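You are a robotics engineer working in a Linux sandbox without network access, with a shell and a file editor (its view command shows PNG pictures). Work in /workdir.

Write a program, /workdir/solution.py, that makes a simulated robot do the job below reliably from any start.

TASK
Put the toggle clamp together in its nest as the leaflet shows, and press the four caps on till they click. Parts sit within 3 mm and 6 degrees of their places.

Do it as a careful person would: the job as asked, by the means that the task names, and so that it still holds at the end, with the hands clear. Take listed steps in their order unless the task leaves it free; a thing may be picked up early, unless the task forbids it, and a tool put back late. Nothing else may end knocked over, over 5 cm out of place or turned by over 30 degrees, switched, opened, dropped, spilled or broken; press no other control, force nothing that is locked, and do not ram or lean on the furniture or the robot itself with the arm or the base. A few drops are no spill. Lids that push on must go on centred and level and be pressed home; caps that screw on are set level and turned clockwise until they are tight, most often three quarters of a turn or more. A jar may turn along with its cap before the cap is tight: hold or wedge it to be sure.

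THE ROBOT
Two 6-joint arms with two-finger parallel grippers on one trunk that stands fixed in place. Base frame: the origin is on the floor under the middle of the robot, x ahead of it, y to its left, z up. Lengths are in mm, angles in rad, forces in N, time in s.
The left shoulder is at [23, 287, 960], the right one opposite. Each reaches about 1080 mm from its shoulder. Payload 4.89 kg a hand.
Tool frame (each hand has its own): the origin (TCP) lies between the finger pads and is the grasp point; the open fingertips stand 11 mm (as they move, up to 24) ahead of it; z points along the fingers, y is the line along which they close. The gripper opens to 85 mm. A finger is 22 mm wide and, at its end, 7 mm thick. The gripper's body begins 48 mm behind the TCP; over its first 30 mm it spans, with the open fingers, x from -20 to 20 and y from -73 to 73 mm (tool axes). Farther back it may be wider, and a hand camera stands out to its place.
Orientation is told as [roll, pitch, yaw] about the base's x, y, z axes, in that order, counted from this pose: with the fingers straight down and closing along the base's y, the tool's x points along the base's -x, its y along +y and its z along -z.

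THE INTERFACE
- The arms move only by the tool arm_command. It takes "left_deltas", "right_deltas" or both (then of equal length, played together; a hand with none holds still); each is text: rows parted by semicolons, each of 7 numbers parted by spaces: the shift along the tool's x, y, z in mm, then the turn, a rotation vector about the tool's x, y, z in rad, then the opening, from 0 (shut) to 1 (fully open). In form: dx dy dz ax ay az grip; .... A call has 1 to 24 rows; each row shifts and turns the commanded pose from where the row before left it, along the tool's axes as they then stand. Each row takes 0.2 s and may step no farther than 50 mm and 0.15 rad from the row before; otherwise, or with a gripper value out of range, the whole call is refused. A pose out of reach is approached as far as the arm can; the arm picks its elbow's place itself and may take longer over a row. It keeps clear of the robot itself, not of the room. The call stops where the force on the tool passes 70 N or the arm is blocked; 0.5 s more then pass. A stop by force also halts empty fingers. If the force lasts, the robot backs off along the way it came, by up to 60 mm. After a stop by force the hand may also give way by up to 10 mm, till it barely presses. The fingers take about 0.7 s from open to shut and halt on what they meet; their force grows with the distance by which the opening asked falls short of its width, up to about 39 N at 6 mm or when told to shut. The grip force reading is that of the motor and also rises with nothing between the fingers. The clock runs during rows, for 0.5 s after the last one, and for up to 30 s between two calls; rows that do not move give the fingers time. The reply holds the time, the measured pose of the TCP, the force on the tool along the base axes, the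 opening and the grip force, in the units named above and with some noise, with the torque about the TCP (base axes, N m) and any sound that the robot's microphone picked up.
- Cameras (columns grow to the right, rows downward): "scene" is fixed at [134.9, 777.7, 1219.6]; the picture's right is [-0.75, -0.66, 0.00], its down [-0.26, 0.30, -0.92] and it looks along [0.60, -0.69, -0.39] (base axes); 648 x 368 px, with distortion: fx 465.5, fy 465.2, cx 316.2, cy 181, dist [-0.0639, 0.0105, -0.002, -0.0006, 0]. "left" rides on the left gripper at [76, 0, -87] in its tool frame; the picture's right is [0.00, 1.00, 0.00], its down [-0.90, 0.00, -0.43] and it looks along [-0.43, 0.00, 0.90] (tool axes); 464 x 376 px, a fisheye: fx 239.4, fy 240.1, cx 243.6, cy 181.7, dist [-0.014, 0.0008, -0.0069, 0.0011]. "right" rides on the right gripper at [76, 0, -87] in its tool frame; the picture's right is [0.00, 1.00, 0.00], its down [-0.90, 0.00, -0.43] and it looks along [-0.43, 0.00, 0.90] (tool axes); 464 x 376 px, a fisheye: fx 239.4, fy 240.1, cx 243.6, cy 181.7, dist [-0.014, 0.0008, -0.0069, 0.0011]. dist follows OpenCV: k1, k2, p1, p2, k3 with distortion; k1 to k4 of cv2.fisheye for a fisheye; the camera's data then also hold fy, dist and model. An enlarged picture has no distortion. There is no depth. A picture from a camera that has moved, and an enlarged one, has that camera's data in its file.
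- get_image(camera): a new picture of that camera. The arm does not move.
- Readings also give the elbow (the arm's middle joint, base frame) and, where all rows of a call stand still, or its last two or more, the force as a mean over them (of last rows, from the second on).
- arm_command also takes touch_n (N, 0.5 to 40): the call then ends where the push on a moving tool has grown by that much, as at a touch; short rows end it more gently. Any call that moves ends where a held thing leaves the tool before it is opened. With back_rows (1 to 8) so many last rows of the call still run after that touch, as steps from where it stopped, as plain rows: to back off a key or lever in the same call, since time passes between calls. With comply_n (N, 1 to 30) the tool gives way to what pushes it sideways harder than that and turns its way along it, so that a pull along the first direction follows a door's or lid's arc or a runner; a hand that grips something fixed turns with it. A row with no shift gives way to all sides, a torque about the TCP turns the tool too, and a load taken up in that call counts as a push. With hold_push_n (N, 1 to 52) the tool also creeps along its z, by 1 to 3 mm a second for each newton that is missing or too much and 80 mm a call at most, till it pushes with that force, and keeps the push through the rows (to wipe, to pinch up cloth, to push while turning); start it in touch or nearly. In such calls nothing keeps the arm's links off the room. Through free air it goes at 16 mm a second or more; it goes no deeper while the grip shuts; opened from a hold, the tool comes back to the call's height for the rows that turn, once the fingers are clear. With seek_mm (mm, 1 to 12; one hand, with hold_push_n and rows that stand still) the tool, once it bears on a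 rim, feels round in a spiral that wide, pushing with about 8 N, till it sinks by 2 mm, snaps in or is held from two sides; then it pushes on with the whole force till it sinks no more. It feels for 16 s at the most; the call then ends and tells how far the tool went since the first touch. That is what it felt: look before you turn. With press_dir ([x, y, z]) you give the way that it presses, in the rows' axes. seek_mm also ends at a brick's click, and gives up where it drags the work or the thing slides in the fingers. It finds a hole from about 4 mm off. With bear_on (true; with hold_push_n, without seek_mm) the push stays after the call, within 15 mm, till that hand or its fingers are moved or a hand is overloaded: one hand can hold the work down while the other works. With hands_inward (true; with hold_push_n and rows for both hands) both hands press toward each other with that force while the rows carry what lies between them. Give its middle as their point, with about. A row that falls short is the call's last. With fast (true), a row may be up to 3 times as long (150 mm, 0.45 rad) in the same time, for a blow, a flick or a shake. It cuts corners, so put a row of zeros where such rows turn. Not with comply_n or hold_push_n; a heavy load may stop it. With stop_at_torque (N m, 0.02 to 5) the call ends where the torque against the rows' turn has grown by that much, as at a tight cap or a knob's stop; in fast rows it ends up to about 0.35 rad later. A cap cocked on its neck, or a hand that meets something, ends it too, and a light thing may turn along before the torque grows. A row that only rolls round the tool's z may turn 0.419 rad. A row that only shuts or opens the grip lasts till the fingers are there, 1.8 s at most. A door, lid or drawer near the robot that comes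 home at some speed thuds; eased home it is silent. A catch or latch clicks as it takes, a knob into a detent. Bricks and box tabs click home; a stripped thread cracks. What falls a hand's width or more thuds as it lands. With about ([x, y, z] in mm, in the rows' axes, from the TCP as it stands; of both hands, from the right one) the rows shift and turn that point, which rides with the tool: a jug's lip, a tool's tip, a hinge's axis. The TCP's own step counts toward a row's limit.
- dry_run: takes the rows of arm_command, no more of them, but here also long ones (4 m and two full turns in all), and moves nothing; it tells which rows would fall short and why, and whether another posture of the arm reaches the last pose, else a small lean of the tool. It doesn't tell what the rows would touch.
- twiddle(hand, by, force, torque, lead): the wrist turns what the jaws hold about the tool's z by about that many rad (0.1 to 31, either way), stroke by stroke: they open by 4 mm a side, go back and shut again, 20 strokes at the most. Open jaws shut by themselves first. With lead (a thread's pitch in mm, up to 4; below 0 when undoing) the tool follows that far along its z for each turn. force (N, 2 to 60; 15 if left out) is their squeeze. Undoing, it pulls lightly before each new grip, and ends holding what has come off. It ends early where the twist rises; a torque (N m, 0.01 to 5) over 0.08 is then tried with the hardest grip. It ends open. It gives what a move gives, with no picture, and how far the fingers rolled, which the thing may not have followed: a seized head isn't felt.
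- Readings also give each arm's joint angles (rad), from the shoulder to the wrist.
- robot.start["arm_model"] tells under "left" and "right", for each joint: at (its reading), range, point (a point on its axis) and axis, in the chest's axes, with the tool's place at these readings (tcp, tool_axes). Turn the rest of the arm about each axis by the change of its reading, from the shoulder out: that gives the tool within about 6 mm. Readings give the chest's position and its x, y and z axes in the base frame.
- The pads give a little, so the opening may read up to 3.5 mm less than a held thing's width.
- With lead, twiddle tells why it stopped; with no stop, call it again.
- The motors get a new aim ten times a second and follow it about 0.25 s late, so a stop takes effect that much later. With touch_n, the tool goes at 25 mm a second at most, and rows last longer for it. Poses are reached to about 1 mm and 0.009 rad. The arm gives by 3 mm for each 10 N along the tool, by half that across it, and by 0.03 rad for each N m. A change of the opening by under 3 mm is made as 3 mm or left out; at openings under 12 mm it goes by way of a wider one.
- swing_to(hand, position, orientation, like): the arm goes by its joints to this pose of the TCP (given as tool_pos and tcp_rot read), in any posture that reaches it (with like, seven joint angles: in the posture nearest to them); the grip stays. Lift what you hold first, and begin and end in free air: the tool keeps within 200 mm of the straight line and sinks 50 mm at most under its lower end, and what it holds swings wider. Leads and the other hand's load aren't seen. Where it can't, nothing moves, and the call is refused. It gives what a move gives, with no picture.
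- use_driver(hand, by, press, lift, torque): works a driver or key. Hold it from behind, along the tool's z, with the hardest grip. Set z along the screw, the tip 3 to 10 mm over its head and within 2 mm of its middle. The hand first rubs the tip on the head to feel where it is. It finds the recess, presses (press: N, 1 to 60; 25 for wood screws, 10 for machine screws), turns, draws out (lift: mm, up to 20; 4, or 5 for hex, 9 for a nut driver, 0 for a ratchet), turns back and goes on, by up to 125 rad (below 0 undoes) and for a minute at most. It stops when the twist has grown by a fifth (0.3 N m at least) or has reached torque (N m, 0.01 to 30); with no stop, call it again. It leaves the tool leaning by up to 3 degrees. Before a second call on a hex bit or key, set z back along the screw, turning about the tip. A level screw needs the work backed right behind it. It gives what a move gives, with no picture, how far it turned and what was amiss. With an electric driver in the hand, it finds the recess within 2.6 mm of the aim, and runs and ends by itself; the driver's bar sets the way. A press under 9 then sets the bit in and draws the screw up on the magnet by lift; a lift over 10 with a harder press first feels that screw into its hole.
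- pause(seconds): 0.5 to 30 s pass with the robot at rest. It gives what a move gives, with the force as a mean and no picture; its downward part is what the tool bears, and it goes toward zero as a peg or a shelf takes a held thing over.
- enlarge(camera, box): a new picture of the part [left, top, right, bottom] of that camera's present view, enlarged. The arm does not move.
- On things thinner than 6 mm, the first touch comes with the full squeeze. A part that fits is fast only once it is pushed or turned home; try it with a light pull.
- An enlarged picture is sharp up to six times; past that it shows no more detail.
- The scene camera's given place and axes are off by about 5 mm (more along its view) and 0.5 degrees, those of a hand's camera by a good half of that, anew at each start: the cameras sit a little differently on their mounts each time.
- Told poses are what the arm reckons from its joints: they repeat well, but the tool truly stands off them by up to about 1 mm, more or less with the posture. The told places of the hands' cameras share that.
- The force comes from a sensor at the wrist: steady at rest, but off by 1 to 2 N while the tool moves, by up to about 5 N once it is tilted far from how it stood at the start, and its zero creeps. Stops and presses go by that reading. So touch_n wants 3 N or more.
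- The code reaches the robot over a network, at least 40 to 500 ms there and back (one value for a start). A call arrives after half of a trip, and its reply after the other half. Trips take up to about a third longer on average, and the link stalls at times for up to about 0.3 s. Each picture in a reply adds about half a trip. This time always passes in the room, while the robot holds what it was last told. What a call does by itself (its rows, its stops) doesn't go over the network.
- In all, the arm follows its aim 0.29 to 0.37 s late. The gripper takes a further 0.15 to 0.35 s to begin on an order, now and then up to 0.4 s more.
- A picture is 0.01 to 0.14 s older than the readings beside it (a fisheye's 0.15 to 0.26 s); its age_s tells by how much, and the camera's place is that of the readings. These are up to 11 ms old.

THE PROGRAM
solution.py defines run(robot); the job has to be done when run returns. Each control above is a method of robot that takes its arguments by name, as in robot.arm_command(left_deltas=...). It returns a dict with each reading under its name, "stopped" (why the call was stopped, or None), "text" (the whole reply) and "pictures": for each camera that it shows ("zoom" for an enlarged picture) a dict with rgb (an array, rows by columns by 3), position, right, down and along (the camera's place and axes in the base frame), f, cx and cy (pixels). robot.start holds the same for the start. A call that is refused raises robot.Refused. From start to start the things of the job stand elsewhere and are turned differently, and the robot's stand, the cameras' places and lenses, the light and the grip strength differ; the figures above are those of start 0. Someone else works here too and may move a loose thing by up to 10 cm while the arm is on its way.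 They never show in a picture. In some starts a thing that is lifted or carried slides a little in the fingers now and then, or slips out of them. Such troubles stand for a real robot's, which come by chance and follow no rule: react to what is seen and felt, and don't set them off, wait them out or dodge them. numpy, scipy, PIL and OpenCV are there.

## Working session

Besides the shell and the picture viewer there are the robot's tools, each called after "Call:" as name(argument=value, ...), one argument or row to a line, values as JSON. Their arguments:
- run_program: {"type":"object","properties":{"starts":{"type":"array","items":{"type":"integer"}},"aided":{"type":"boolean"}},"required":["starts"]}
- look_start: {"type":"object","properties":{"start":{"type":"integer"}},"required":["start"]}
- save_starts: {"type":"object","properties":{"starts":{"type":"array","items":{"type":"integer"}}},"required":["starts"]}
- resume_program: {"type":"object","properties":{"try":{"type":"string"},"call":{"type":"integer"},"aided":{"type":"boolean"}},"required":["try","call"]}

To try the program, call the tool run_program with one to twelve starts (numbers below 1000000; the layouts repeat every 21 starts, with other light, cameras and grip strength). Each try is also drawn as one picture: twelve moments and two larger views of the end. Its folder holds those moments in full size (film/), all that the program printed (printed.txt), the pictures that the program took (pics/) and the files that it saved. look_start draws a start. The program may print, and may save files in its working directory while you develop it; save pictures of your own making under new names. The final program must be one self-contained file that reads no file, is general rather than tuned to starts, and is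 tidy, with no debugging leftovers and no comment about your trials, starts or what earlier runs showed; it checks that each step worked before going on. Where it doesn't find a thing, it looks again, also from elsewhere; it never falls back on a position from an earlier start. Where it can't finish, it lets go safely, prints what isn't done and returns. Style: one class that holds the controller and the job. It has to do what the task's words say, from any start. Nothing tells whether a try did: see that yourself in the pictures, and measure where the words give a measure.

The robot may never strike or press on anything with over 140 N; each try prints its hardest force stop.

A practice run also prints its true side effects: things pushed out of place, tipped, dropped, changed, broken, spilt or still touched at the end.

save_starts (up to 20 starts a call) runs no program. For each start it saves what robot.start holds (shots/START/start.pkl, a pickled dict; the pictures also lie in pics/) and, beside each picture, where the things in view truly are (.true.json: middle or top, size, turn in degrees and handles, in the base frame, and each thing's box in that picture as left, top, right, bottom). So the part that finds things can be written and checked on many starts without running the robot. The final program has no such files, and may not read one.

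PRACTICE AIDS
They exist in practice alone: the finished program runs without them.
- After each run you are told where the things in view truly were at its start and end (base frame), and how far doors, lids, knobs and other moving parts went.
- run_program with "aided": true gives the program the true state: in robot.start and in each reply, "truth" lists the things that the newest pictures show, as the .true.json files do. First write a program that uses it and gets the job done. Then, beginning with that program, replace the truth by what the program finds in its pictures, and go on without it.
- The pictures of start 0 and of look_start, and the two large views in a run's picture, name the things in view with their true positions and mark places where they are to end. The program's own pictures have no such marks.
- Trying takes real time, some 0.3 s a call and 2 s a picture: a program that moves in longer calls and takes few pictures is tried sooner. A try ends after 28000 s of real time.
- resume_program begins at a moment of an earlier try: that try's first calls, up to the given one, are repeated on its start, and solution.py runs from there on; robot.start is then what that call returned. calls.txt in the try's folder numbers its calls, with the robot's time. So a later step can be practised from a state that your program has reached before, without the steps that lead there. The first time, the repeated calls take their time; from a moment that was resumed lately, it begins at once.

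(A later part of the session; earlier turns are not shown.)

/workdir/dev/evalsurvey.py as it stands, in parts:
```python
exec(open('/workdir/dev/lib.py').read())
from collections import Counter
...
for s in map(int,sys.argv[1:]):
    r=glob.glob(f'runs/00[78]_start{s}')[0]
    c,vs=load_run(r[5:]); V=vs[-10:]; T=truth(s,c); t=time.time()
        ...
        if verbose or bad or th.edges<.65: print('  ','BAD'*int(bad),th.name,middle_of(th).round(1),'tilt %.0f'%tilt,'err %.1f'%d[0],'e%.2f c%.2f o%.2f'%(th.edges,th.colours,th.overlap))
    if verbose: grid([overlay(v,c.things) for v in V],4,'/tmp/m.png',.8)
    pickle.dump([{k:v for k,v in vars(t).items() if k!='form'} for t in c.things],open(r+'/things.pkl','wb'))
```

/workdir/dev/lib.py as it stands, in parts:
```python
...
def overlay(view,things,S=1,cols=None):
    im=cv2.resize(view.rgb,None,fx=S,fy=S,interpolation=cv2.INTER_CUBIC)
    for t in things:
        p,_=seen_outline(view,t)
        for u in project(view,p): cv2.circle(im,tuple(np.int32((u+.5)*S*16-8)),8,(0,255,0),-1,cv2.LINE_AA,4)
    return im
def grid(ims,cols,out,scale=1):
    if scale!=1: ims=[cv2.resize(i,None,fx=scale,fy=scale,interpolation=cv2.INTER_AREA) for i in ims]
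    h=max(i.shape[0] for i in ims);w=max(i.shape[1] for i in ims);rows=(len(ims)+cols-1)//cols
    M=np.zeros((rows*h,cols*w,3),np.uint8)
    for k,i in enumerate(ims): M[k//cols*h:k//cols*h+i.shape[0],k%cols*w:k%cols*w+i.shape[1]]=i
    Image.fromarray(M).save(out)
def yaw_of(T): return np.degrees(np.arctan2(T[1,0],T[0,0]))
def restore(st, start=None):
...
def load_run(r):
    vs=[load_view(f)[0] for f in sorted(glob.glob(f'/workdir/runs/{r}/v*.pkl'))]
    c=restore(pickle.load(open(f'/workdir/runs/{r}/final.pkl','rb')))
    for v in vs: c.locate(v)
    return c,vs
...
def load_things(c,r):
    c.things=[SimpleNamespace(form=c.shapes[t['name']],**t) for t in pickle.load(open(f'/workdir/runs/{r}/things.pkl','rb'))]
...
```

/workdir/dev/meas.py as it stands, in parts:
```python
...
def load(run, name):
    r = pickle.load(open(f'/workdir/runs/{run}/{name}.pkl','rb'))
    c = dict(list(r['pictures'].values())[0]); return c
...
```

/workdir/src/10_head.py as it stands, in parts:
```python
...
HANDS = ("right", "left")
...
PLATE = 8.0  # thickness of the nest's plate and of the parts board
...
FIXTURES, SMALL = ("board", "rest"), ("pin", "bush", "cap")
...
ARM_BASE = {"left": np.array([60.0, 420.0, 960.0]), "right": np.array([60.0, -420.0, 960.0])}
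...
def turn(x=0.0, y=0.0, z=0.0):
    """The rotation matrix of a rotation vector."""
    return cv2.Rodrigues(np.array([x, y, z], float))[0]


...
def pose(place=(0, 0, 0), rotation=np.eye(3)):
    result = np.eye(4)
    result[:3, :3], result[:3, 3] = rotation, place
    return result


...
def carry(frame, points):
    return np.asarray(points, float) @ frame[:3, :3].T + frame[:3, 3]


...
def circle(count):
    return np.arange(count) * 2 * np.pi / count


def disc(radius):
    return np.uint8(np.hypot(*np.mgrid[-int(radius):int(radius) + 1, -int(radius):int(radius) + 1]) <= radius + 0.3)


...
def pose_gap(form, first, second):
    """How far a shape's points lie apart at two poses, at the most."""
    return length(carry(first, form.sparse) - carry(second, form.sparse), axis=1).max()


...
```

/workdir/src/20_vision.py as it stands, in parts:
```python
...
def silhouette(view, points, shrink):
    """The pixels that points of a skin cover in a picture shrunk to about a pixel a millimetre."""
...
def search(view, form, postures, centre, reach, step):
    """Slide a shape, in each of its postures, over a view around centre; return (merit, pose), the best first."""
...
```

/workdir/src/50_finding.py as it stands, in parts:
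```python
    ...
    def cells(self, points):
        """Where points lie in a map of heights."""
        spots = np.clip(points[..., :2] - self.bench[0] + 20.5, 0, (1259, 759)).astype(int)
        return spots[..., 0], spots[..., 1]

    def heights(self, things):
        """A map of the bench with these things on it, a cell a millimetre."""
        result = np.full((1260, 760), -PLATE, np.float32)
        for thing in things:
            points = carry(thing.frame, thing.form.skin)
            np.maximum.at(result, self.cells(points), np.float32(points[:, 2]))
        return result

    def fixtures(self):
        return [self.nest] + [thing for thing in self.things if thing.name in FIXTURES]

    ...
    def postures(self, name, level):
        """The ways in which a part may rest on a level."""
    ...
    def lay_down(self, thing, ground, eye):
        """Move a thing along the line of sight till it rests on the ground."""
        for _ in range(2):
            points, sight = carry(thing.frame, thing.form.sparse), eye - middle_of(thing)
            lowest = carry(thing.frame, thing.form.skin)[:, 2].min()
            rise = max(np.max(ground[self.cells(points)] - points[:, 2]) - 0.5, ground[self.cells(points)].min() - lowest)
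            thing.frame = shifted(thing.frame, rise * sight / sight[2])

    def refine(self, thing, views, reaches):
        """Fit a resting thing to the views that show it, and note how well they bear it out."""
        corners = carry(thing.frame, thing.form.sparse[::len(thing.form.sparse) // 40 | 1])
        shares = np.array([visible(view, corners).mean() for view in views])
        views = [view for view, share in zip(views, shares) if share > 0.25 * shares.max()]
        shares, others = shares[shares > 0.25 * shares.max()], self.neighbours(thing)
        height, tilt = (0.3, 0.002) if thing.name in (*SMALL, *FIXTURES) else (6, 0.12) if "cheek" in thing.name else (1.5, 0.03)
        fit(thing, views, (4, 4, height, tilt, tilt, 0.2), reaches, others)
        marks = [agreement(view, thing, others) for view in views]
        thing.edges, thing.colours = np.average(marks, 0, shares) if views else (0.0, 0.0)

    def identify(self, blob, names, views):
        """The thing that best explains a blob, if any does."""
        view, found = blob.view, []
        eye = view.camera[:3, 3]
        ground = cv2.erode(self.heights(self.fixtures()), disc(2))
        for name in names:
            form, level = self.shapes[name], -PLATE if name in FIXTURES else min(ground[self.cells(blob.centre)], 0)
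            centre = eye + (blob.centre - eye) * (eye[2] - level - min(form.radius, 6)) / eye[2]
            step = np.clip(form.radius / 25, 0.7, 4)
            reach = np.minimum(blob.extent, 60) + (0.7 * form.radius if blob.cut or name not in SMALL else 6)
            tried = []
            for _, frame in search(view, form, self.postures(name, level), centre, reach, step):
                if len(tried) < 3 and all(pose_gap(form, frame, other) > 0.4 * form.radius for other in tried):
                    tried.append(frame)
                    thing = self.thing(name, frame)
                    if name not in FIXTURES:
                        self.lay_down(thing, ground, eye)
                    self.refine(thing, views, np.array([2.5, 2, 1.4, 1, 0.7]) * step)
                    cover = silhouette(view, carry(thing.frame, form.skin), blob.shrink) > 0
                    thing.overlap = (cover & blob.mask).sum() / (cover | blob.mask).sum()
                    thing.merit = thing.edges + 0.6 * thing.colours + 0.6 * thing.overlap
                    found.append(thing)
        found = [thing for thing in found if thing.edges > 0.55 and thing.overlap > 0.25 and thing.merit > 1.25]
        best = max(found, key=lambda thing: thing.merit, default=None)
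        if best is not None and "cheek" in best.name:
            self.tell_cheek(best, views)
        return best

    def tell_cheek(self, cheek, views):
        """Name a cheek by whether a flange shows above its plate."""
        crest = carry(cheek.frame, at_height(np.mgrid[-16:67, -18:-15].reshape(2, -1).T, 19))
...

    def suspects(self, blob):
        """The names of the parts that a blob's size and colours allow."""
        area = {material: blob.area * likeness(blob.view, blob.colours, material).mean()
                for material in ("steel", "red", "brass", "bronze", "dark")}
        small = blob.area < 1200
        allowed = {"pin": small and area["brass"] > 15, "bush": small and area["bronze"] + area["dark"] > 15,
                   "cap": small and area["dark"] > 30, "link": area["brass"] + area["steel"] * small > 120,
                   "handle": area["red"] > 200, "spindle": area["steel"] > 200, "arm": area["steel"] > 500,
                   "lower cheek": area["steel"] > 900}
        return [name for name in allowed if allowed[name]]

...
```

```bash
cd /workdir; cat dev/lst.py dev/mont.py; ls runs/008_start0 | head -50; ls start0 start0/pics; cat runs/008_start0/log.txt; cat shots/0/pics/000_scene.true.json | head -c 3000
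```

```text
import json,glob,pickle,sys
for s in map(int,sys.argv[1:]):
    seen={}
    for c in ('scene','left','right'):
        for t in json.load(open(f'shots/{s}/pics/000_{c}.true.json'))['things']:
            seen[(t['name'],tuple(t['centre']))]=t
    d=pickle.load(open(f'shots/{s}/start.pkl','rb'))
    print('start',s,'L',d['left_tool_pos'],d['left_tcp_rot'][2],'R',d['right_tool_pos'],'f',d['pictures']['left']['f'],d['pictures']['right']['f'],d['pictures']['left']['rgb'].shape)
    by={}
    for k,t in sorted(seen.items()):
        by.setdefault(t['name'],[]).append('%d,%d,%d y%d%s'%(*t['centre'],t['yaw'],' t%d'%t['tilt'] if t['tilt'] else '') if t['name'] not in('pivot pin','push cap','bronze bush') else '%d,%d,%d%s'%(*t['centre'],' t%d'%t['tilt'] if t['tilt'] else ''))
    print('   '+' | '.join(n.replace('clamp ','').replace(' base cheek','').split()[-1]+': '+'; '.join(v) for n,v in by.items()))
    for t in seen.values():
        if t['name'] not in ('pivot pin','push cap','bronze bush','clamp arm','clamp handle','clamp spindle','toggle link','lower base cheek','upper base cheek'): print(t)
import sys, numpy as np
from PIL import Image
def mont(files, out, cols=3, rot=0, scale=1):
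    ims=[Image.open(f).convert('RGB') for f in files]
    if rot: ims=[i.rotate(rot) for i in ims]
    if scale!=1: ims=[i.resize((int(i.width*scale),int(i.height*scale)),Image.LANCZOS) for i in ims]
    w=max(i.width for i in ims);h=max(i.height for i in ims)
    rows=(len(ims)+cols-1)//cols
    M=Image.new('RGB',(w*cols,h*rows))
    for k,i in enumerate(ims): M.paste(i,((k%cols)*w,(k//cols)*h))
    M.save(out)
if __name__=='__main__':
    out,cols,rot,scale=sys.argv[1],int(sys.argv[2]),int(sys.argv[3]),float(sys.argv[4])
    mont(sys.argv[5:],out,cols,rot,scale)
calls.txt
film
film.png
final.pkl
log.txt
pics
printed.txt
solution.py
things.pkl
v0003.pkl
v0005.pkl
v0007.pkl
v0009.pkl
v0011.pkl
v0013.pkl
v0016.pkl
v0018.pkl
v0020.pkl
v0022.pkl
v0025.pkl
v0027.pkl
v0029.pkl
v0031.pkl
v0033.pkl
v0035.pkl
v0037.pkl
v0039.pkl
v0042.pkl
v0044.pkl
v0046.pkl
v0048.pkl
start0:
pics

start0/pics:
000_left.json
000_left.png
000_right.json
000_right.png
000_scene.json
000_scene.png
[0 3] bench [-595.4  -232.25  609.11  475.6 ] leaflet [ 19.29 174.81  -7.52]
[13 4] right ['right'] [788.3   20.24 747.39] [ 0.    0.   90.06] [0.59 0.1  1.13] [-1.94 -2.26 -2.05] 32.59797024726868
[27 5] left ['right', 'left'] [787.57  20.2  748.52] [ 0.   -0.   89.64] [-2.1   1.42 -0.72] [ 2.28  5.43 -4.29] 66.81522345542908
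[29 5] tile [-395.4   -97.25   -8.  ] left 72.20091080665588
[31 5] tile [-395.4   127.75   -8.  ] left 76.12415790557861
[33 6] tile [-188.02  127.75   -8.  ] left 80.11180543899536
[35 6] tile [-188.02  -97.25   -8.  ] left 83.28951239585876
[37 6] tile [ 19.35 -97.25  -8.  ] left 87.26601147651672
[39 6] tile [ 19.35 127.75  -8.  ] left 90.76179075241089
[42 6] tile [226.73 127.75  -8.  ] right 99.5998158454895
[44 6] tile [226.73 -97.25  -8.  ] right 102.674387216568
[46 6] tile [434.11 -97.25  -8.  ] right 104.99480676651001
[48 6] tile [434.11 127.75  -8.  ] right 108.07281589508057
{"time_s": 0.0, "things": [{"name": "pivot pin", "centre": [855.0, -235.0, 766.0], "size": [13.0, 13.0, 37.0], "yaw": -61.0, "tilt": 0, "foot_top_z": [748.0, 785.0], "box": [354, 149, 358, 162]}, {"name": "pivot pin", "centre": [980.0, -284.0, 758.0], "size": [13.0, 13.0, 37.0], "yaw": -113.0, "tilt": 0, "foot_top_z": [740.0, 777.0], "box": [330, 139, 334, 151]}, {"name": "pivot pin", "centre": [818.0, -292.0, 766.0], "size": [13.0, 13.0, 37.0], "yaw": -51.0, "tilt": 0, "foot_top_z": [748.0, 785.0], "box": [376, 147, 381, 159]}, {"name": "pivot pin", "centre": [628.0, -10.0, 758.0], "size": [13.0, 13.0, 37.0], "yaw": 136.0, "tilt": 0, "foot_top_z": [740.0, 777.0], "box": [376, 201, 382, 217]}, {"name": "lower base cheek", "centre": [765.0, 451.0, 742.0], "size": [84.0, 98.0, 19.0], "yaw": 77.0, "tilt": 9, "foot_top_z": [725.0, 759.0], "box": [127, 256, 180, 308]}, {"name": "toggle link", "centre": [894.0, -340.0, 760.0], "size": [19.0, 54.0, 4.0], "yaw": -91.0, "tilt": 0, "foot_top_z": [758.0, 762.0], "box": [358, 142, 375, 148]}, {"name": "bronze bush", "centre": [612.0, -211.0, 746.0], "size": [14.0, 14.0, 12.0], "yaw": 164.0, "tilt": 0, "foot_top_z": [740.0, 752.0], "box": [426, 184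, 432, 190]}, {"name": "upper base cheek", "centre": [915.0, 306.0, 773.0], "size": [84.0, 98.0, 19.0], "yaw": -86.0, "tilt": 0, "foot_top_z": [764.0, 783.0], "box": [171, 204, 212, 232]}, {"name": "toggle link", "centre": [893.0, -392.0, 760.0], "size": [19.0, 54.0, 4.0], "yaw": -91.0, "tilt": 0, "foot_top_z": [758.0, 762.0], "box": [369, 139, 384, 144]}, {"name": "bronze bush", "centre": [816.0, -354.0, 754.0], "size": [14.0, 14.0, 12.0], "yaw": -177.0, "tilt": 0, "foot_top_z": [748.0, 760.0], "box": [388, 149, 394, 154]}, {"name": "clamp arm", "centre": [685.0, 431.0, 746.0], "size": [155.0, 23.0, 12.0], "yaw": 7.0, "tilt": 0, "foot_top_z": [740.0, 752.0], "box": [164, 275, 237, 320]}, {"name": "clamp handle", "centre": [658.0, -457.0, 749.0], "size": [147.0, 57.0, 18.0], "yaw": -110.0, "tilt": 0, "foot_top_z": [740.0, 758.0], "box": [430, 148, 478, 162]}, {"name": "clamp spindle", "centre": [658.0, 247.0, 748.0], "size": [20.0, 109.0, 20.0], "yaw": 17.0, "tilt": 2, "foot_top_z": [736.0, 761.0], "box": [273, 238, 305, 274]}, {"name": "push cap", "centre": [693.0, -327.0, 746.0], "size": [16.0, 16.0, 13.0], "yaw": 83.0, "tilt": 0, "foot_top_z": [740.0, 753.0], "box": [420, 164, 426, 170]}, {"name": "push cap", "centre": [607.0, -55.0, 746.0], "size": [16.0, 16.0, 13.0], "yaw": 178.0, "tilt": 0, "foot_top_z": [740.0, 753.0], "box": [394, 205, 401, 214]}, {"name": "push cap", "centre": [629.0, -250.0, 746.0], "size": [16.0, 16.0, 13.0], "yaw": -113.0, "tilt": 0, "foot_top_z": [740.0, 753.0], "box": [427, 178, 434, 184]}]}
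```

View /workdir/start0/pics/000_scene.png

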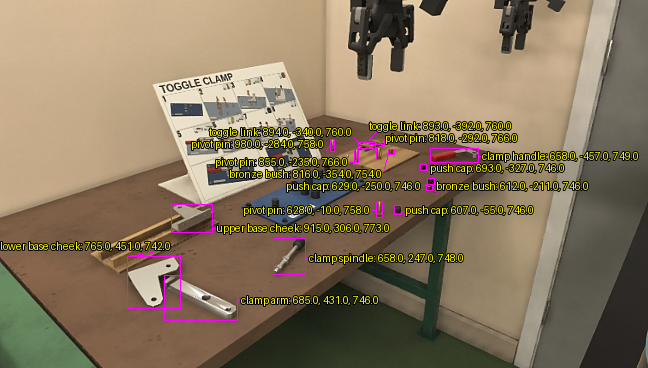

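```bash
cd /workdir; cat > dev/plan_map.py <<'EOF'
exec(open('/workdir/dev/lib.py').read())
ims=[]
for s in map(int,sys.argv[1:]):
    r=glob.glob(f'runs/00[78]_start{s}')[0]
    c=restore(pickle.load(open(r+'/final.pkl','rb'))); load_things(c,r[5:])
    H=c.heights([c.nest,*c.things,c.leaflet])
    im=cv2.applyColorMap(np.uint8(np.clip((H+8)*5,0,255)),cv2.COLORMAP_TURBO)[...,::-1].transpose(1,0,2)[::-1][200:]
    im=np.ascontiguousarray(im)
    for h in HANDS:
        p=carry(c.base[h],ARM_BASE[h]); x,y=p[:2]-c.bench[0]+20
        cv2.circle(im,(int(x),int(760-y-200)),915,(255,255,255),2)
    cv2.putText(im,str(s),(10,50),0,1.8,(255,255,255),3)
    ims.append(im)
grid(ims,3,'/tmp/m.png',.5)
EOF
python dev/plan_map.py 0 1 2 4 5 6 9 10 12 14 15 16 17 18 19; ls runs/00[3-6]*/pics | head -80
```

```text
runs/003_start0/pics:
000_left.json
000_left.png
000_right.json
000_right.png
000_scene.json
000_scene.png
001_zoom.json
001_zoom.png
003_left.json
003_left.png
004_zoom.json
004_zoom.png
006_left.json
006_left.png
007_zoom.json
007_zoom.png

runs/004_start0/pics:
000_left.json
000_left.png
000_right.json
000_right.png
000_scene.json
000_scene.png
002_left.json
002_left.png
004_left.json
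004_left.png
006_left.json
006_left.png
009_zoom.json
009_zoom.png
010_zoom.json
010_zoom.png
011_zoom.json
011_zoom.png
012_zoom.json
012_zoom.png
013_zoom.json
013_zoom.png
014_zoom.json
014_zoom.png
015_zoom.json
015_zoom.png
016_zoom.json
016_zoom.png
017_zoom.json
017_zoom.png
018_zoom.json
018_zoom.png
019_zoom.json
019_zoom.png
020_zoom.json
020_zoom.png

runs/005_start0/pics:
000_left.json
000_left.png
000_right.json
000_right.png
000_scene.json
000_scene.png
004_zoom.json
004_zoom.png
008_zoom.json
008_zoom.png
011_zoom.json
011_zoom.png
015_zoom.json
015_zoom.png
019_zoom.json
019_zoom.png
022_zoom.json
022_zoom.png
026_zoom.json
026_zoom.png
030_zoom.json
030_zoom.png
033_zoom.json
```

View /tmp/m.png

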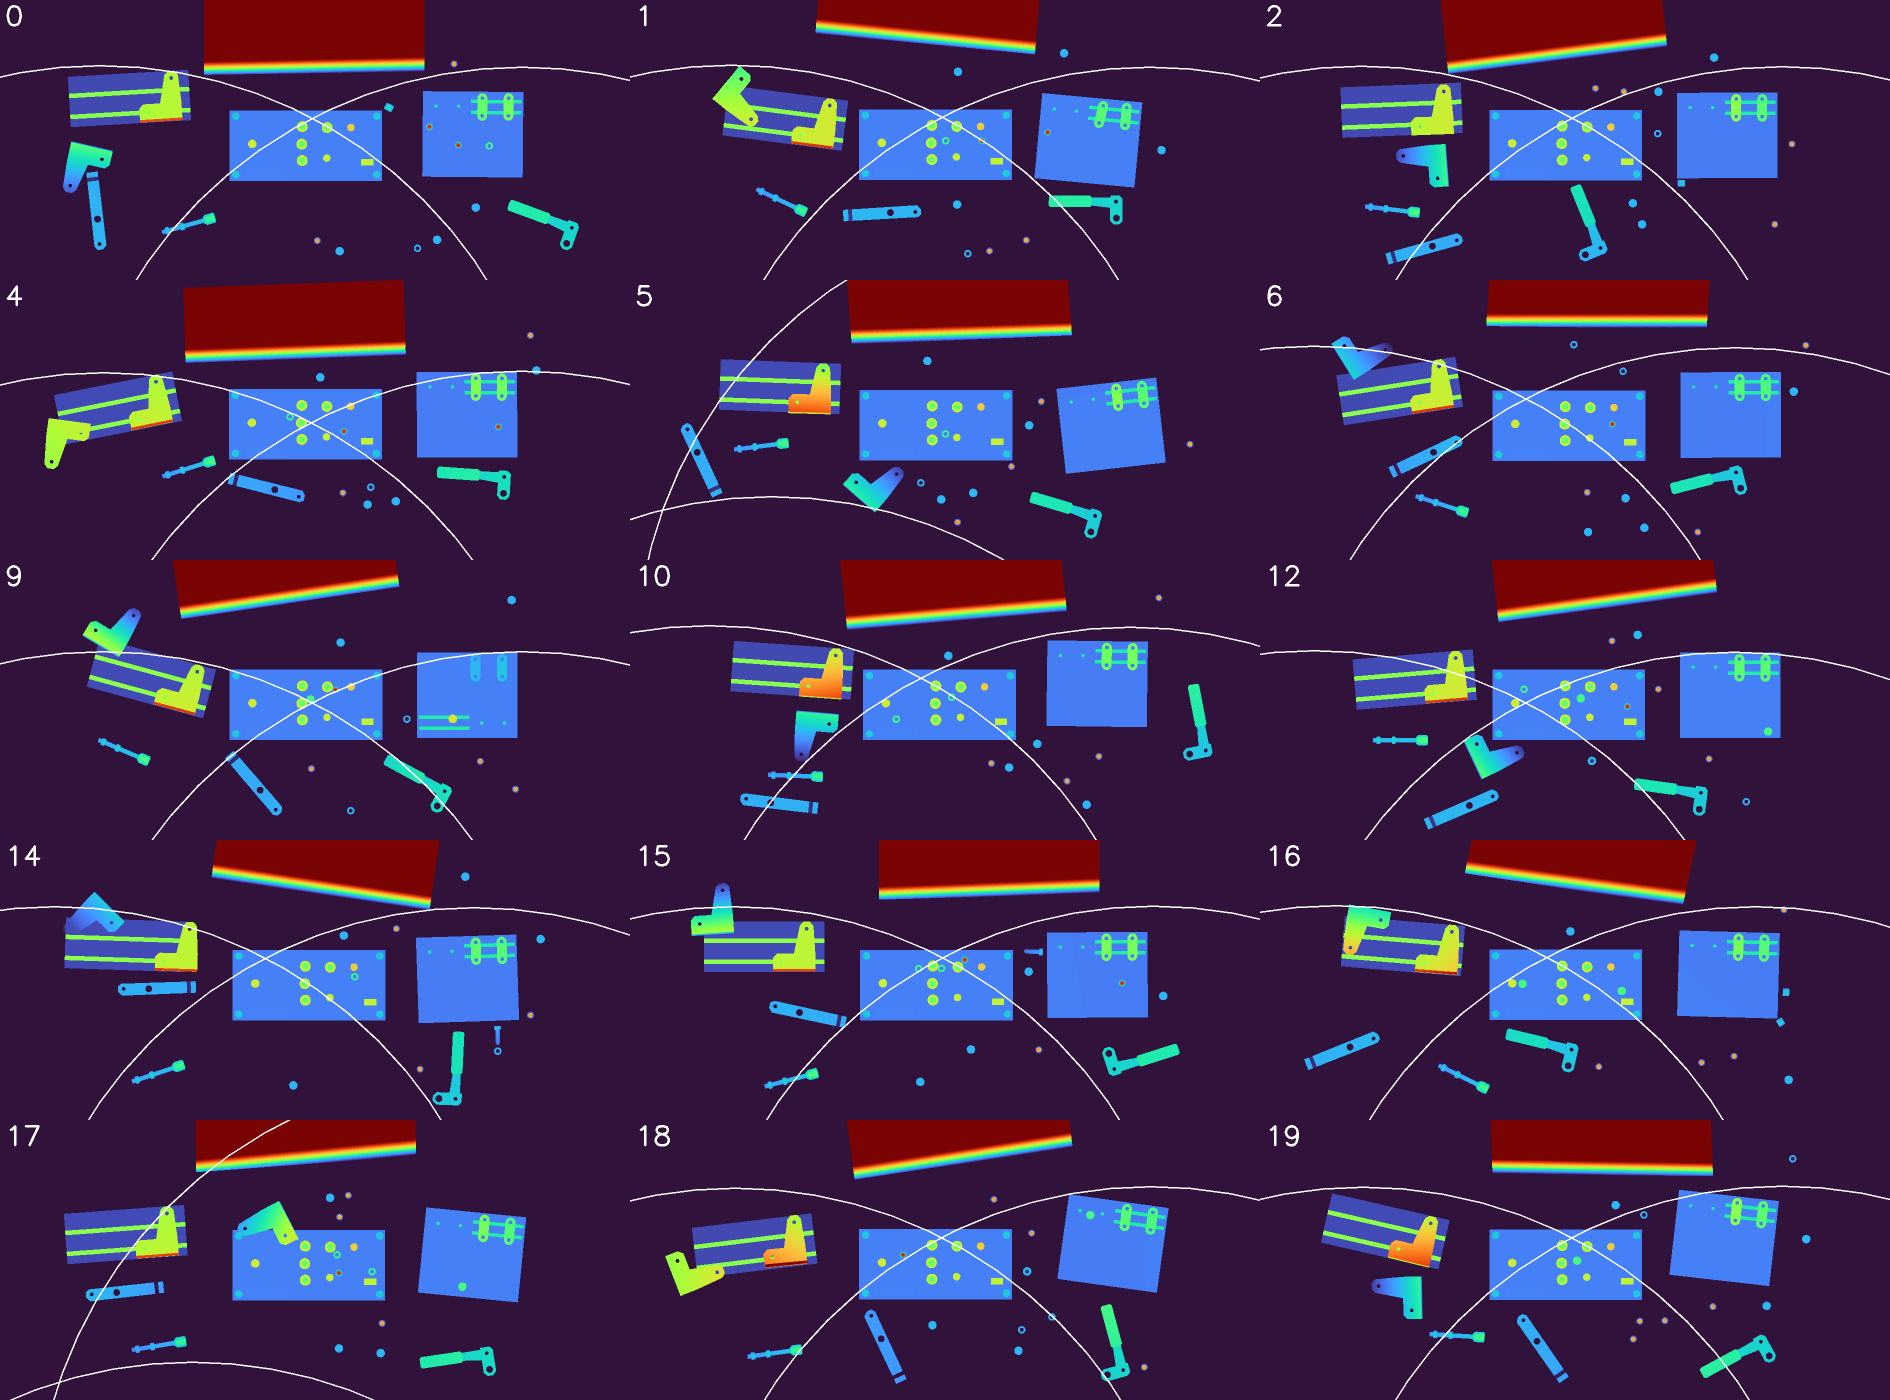

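```bash
cd /workdir; python - <<'EOF'
import re
p='src/50_finding.py'; s=open(p).read()
old=s[s.index("    def identify(self"):s.index("    def suspects(self")]
new='''    def identify(self, blob, names, views):
        """The thing that best explains a blob, if any does."""
        view, found = blob.view, []
        eye = view.camera[:3, 3]
        ground = cv2.erode(self.heights(self.fixtures()), disc(2))
        for name in names:
            form, level = self.shapes[name], -PLATE if name in FIXTURES else min(ground[self.cells(blob.centre)], 0)
            centre = eye + (blob.centre - eye) * (eye[2] - level - min(form.radius, 6)) / eye[2]
            step = np.clip(form.radius / 25, 0.7, 4)
            reach = np.minimum(blob.extent, 60) + (0.7 * form.radius if blob.cut or name not in SMALL else 6)
            frames = []
            for _, frame in search(view, form, self.postures(name, level), centre, reach, step):
                if len(frames) < 3 and all(pose_gap(form, frame, other) > 0.4 * form.radius for other in frames):
                    frames.append(frame)
            if name in FIXTURES:
                frames.append(frames[0] @ pose(rotation=turn(z=np.pi)))
            for frame in frames:
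                thing = self.thing(name, frame)
                if name not in FIXTURES:
                    self.lay_down(thing, ground, eye)
                self.refine(thing, views, np.array([2.5, 2, 1.4, 1, 0.7]) * step)
                cover = silhouette(view, carry(thing.frame, form.skin), blob.shrink) > 0
                thing.overlap = (cover & blob.mask).sum() / (cover | blob.mask).sum()
                thing.merit = thing.edges + 0.6 * thing.colours + 0.6 * thing.overlap - 0.1 * (thing.frame[2, 2] < -0.5)
                found.append(thing)
        found = [thing for thing in found if thing.edges > 0.55 and thing.overlap > 0.25 and thing.merit > 1.25]
        if "upper cheek" in names: print([(t.name, round(t.edges,2), round(t.colours,2), round(t.overlap,2), round(np.degrees(np.arccos(t.frame[2,2])))) for t in found])
        return max(found, key=lambda thing: thing.merit, default=None)

'''
s=s.replace(old,new)
s=s.replace('''"lower cheek": area["steel"] > 900}''','''"lower cheek": area["steel"] > 900, "upper cheek": area["steel"] > 900}''')
s=s.replace('''(6, 0.12) if "cheek" in thing.name else (1.5, 0.03)''','''(6, 0.12) if thing.name == "lower cheek" else (1.5, 0.03)''')
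open(p,'w').write(s)
EOF
(python dev/evalsurvey.py 2 5 10 19 4 18 9 12 > /tmp/a.txt &  python dev/evalsurvey.py 0 1 6 14 15 16 17 > /tmp/b.txt; wait); cat /tmp/a.txt /tmp/b.txt | sed 's/np.float64//g; s/np.float32//g' | grep -v "^\[\]" | cut -c1-260
```

```text
Still running in the background as job /tmp/bash_jobs.1000/05604e222cbd (pid 2600).
```

```bash
cat /tmp/a.txt /tmp/b.txt | cut -c1-200 | tail; ps aux | grep evalsurvey | head; free -m; nproc; env | grep -i thread
```

```text
[('lower cheek', np.float64(1.0), np.float64(0.98), np.float64(0.55), 11), ('upper cheek', np.float64(0.9), np.float64(0.95), np.float64(0.51), 0)]
start 16 70s count errors {} riddles 25 [(616, -191, 113), (462, -250, 114), (314, -382, 136), (541, -195, 67), (386, -337, 78), (326, 422, 113)]
   BAD cap [ 16.5 137.1  -1.5] tilt 0 err 141.1 e1.00 c0.94 o0.91
[-590. -219.  610.  481.] [0.63, 1.0, 0.94] [('lower cheek', np.float64(0.82), np.float64(0.79), np.float64(0.85), 0), ('upper cheek', np.float64(0.85), np.float64(0.81), np.float64(0.82), 1)]
[('arm', np.float64(0.93), np.float64(0.79), np.float64(0.93), 1), ('arm', np.float64(0.6), np.float64(0.81), np.float64(0.86), 1)]
[('lower cheek', np.float64(0.95), np.float64(0.86), np.float64(0.64), 9)]
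[('handle', np.float64(0.99), np.float64(0.72), np.float64(0.94), 1)]
start 17 61s count errors {} riddles 15 [(1951, -407, 56), (574, -246, 56), (524, -247, 77), (443, 293, 148)]
    spindle [-292.4 -130.8   -0.6] tilt 93 err 1.6 e0.63 c0.70 o0.89
   BAD cap [314.3 -13.1   6.8] tilt 0 err 211.6 e0.92 c0.55 o0.83
agent     2632  0.0  0.0   4320  2664 ?        S    05:41   0:00 grep evalsurvey
               total        used        free      shared  buff/cache   available
Mem:            3987         630        3146          13         429        3356
Swap:              0           0           0
2
```

```bash
cat /tmp/a.txt /tmp/b.txt | sed 's/np.float64//g; s/np.float32//g; s/[()]//g' | grep -E "^start|upper cheek|BAD" | sed 's/riddles.*//; s/^\[-5[^]]*\] \[[^]]*\]//' | cut -c1-200
```

```text
['lower cheek', 0.73, 0.85, 0.81, 1, 'upper cheek', 0.87, 0.86, 0.81, 1]
start 2 79s count errors {} 
   BAD cap [192.6 136.7  -1.6] tilt 0 err 130.2 e0.93 c0.92 o0.86
 ['lower cheek', 0.87, 0.86, 0.93, 9, 'upper cheek', 0.66, 0.9, 0.95, 3]
['lower cheek', 0.71, 0.81, 0.81, 11, 'upper cheek', 0.82, 0.78, 0.81, 1]
start 5 87s count errors {} 
   BAD cap [ -9.8 158.1  -1.4] tilt 0 err 241.1 e0.99 c0.85 o0.85
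 ['lower cheek', 0.99, 0.83, 0.96, 10, 'upper cheek', 0.67, 0.82, 0.9, 3]
['lower cheek', 0.69, 0.82, 0.74, 9, 'upper cheek', 0.72, 0.81, 0.75, 0]
start 10 86s count errors {} 
   BAD cap [202.8 -47.8  -1.4] tilt 0 err 74.6 e0.98 c0.92 o0.85
 ['lower cheek', 0.99, 0.86, 0.95, 10, 'upper cheek', 0.73, 0.86, 0.89, 3]
['lower cheek', 0.67, 0.78, 0.82, 9, 'upper cheek', 0.86, 0.76, 0.81, 1]
start 19 64s count errors {} 
   BAD bush [163.4 129.4  -1.9] tilt 0 err 317.5 e0.96 c0.70 o0.86
 ['lower cheek', 0.97, 0.78, 0.47, 1, 'upper cheek', 0.95, 0.8, 0.47, 1]
['lower cheek', 0.94, 0.76, 0.28, 2, 'upper cheek', 0.77, 0.8, 0.27, 2]
start 4 93s count errors {'upper cheek': -1, 'lower cheek': 1} 
   BAD lower cheek [-308.9   74.9   10.1] tilt 1 err 182.8 e0.97 c0.78 o0.47
   BAD cap [ 131.4 -130.2   -1.5] tilt 0 err 55.9 e0.75 c0.82 o0.78
['lower cheek', 0.55, 0.75, 0.72, 8, 'upper cheek', 0.75, 0.75, 0.7, 0]
['lower cheek', 0.65, 0.81, 0.63, 3, 'upper cheek', 0.63, 0.78, 0.6, 1]
start 18 83s count errors {} 
   BAD lower cheek [-471.5   24.2   10. ] tilt 3 err 4.0 e0.65 c0.81 o0.63
   BAD cap [190.3  15.5  -1.4] tilt 180 err 162.0 e0.91 c0.93 o0.83
 ['lower cheek', 0.97, 0.86, 0.77, 13, 'upper cheek', 0.67, 0.89, 0.78, 3]
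['lower cheek', 0.65, 0.74, 0.82, 14, 'lower cheek', 0.98, 0.71, 0.83, 0, 'upper cheek', 0.93, 0.79, 0.96, 1]
start 9 76s count errors {} 
   BAD link [346.  103.9   2.6] tilt 2 err 11.3 e0.69 c0.82 o0.74
   BAD link [399.5 103.9   3.5] tilt 1 err 10.3 e0.76 c0.85 o0.65
   BAD cap [300.8   1.9  15.9] tilt 0 err 8.8 e0.70 c0.65 o0.81
   BAD cap [16.1 40.8  6.5] tilt 0 err 129.6 e0.88 c0.91 o0.81
 ['lower cheek', 0.92, 0.9, 0.93, 11, 'upper cheek', 0.75, 0.97, 0.94, 2]
['lower cheek', 0.84, 0.82, 0.83, 1, 'upper cheek', 0.95, 0.84, 0.8, 1]
start 12 68s count errors {} 
   BAD cap [ 52.9 -82.1  -1.4] tilt 0 err 127.0 e0.82 c0.87 o0.75
 ['lower cheek', 0.9, 0.97, 0.81, 1, 'upper cheek', 0.95, 0.97, 0.8, 1]
['lower cheek', 0.93, 0.82, 0.94, 9, 'upper cheek', 0.61, 0.81, 0.88, 0]
start 0 91s count errors {} 
   BAD cap [173.5 106.5  -0.1] tilt 90 err 266.1 e0.80 c0.87 o0.85
['lower cheek', 0.69, 0.74, 0.77, 6, 'upper cheek', 0.85, 0.79, 0.77, 0]
['lower cheek', 0.95, 0.97, 0.48, 4, 'upper cheek', 0.87, 0.95, 0.46, 2]
start 1 107s count errors {} 
   BAD cap [459.5  18.8  -1.5] tilt 0 err 273.6 e0.76 c0.85 o0.85
 ['lower cheek', 0.88, 0.91, 0.73, 0, 'upper cheek', 1.0, 0.89, 0.69, 1]
['lower cheek', 0.91, 0.9, 0.9, 8, 'upper cheek', 0.89, 0.94, 0.9, 1]
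start 6 70s count errors {'upper cheek': 1, 'lower cheek': -1} 
   BAD upper cheek [-403.7  183.3    5.9] tilt 1 err 152.8 e0.89 c0.94 o0.90
   BAD bush [ 17.2 191.8  -2. ] tilt 0 err 112.7 e0.94 c0.35 o0.85
['lower cheek', 0.8, 0.93, 0.3, 0, 'upper cheek', 0.99, 0.93, 0.34, 1]
['lower cheek', 1.0, 0.98, 0.53, 7, 'upper cheek', 0.86, 0.95, 0.52, 3]
start 14 72s count errors {} 
   BAD lower cheek [-425.7  151.7   -9.3] tilt 7 err 6.5 e1.00 c0.98 o0.53
   BAD cap [319.8 247.   -1.5] tilt 0 err 196.0 e0.87 c0.93 o0.81
 ['lower cheek', 0.81, 0.95, 0.85, 0, 'upper cheek', 0.99, 0.95, 0.81, 0]
['lower cheek', 0.93, 0.81, 0.68, 13, 'upper cheek', 0.71, 0.88, 0.7, 2]
start 15 101s count errors {} 
   BAD pin [63.8 80.4 18.5] tilt 0 err 141.0 e0.73 c0.69 o0.62
   BAD bush [17.2 63.4  5.9] tilt 0 err 45.8 e0.86 c0.51 o0.75
 ['lower cheek', 0.67, 0.85, 0.81, 11, 'upper cheek', 0.88, 0.87, 0.8, 0]
['lower cheek', 1.0, 0.98, 0.55, 11, 'upper cheek', 0.9, 0.95, 0.51, 0]
start 16 70s count errors {} 
   BAD cap [ 16.5 137.1  -1.5] tilt 0 err 141.1 e1.00 c0.94 o0.91
 ['lower cheek', 0.82, 0.79, 0.85, 0, 'upper cheek', 0.85, 0.81, 0.82, 1]
start 17 61s count errors {} 
   BAD cap [314.3 -13.1   6.8] tilt 0 err 211.6 e0.92 c0.55 o0.83
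```

```bash
cd /workdir; export OMP_NUM_THREADS=1 OPENBLAS_NUM_THREADS=1; sed -i '/if "upper cheek" in names: print/d' src/50_finding.py; cat > /tmp/t.py <<'EOF'
exec(open('/workdir/dev/lib.py').read())
c,vs=load_run('008_start9'); load_things(c,'008_start9'); V=vs[-10:]
b=[t for t in c.things if t.name=='board'][0]
ims=[]
for fl in (0,np.pi):
    t=c.thing('board',b.frame@pose(rotation=turn(z=fl)))
    c.things=[]
    c.refine(t,V,np.array([2.5,2,1.4,1,.7])*4); print(t.edges,t.colours,t.frame[:3,3],yaw_of(t.frame))
    ims+=[overlay(v,[t]) for v in (V[7],V[8])]
grid(ims,4,'/tmp/m.png',.8)
EOF
python /tmp/t.py
```

```text
0.5692126279348854 0.9152766656089615 [329.71  49.51  -7.95] 179.9798630756723
0.8998537268689882 0.8954849390573398 [329.6   49.46  -7.95] 0.05544161875986511
```

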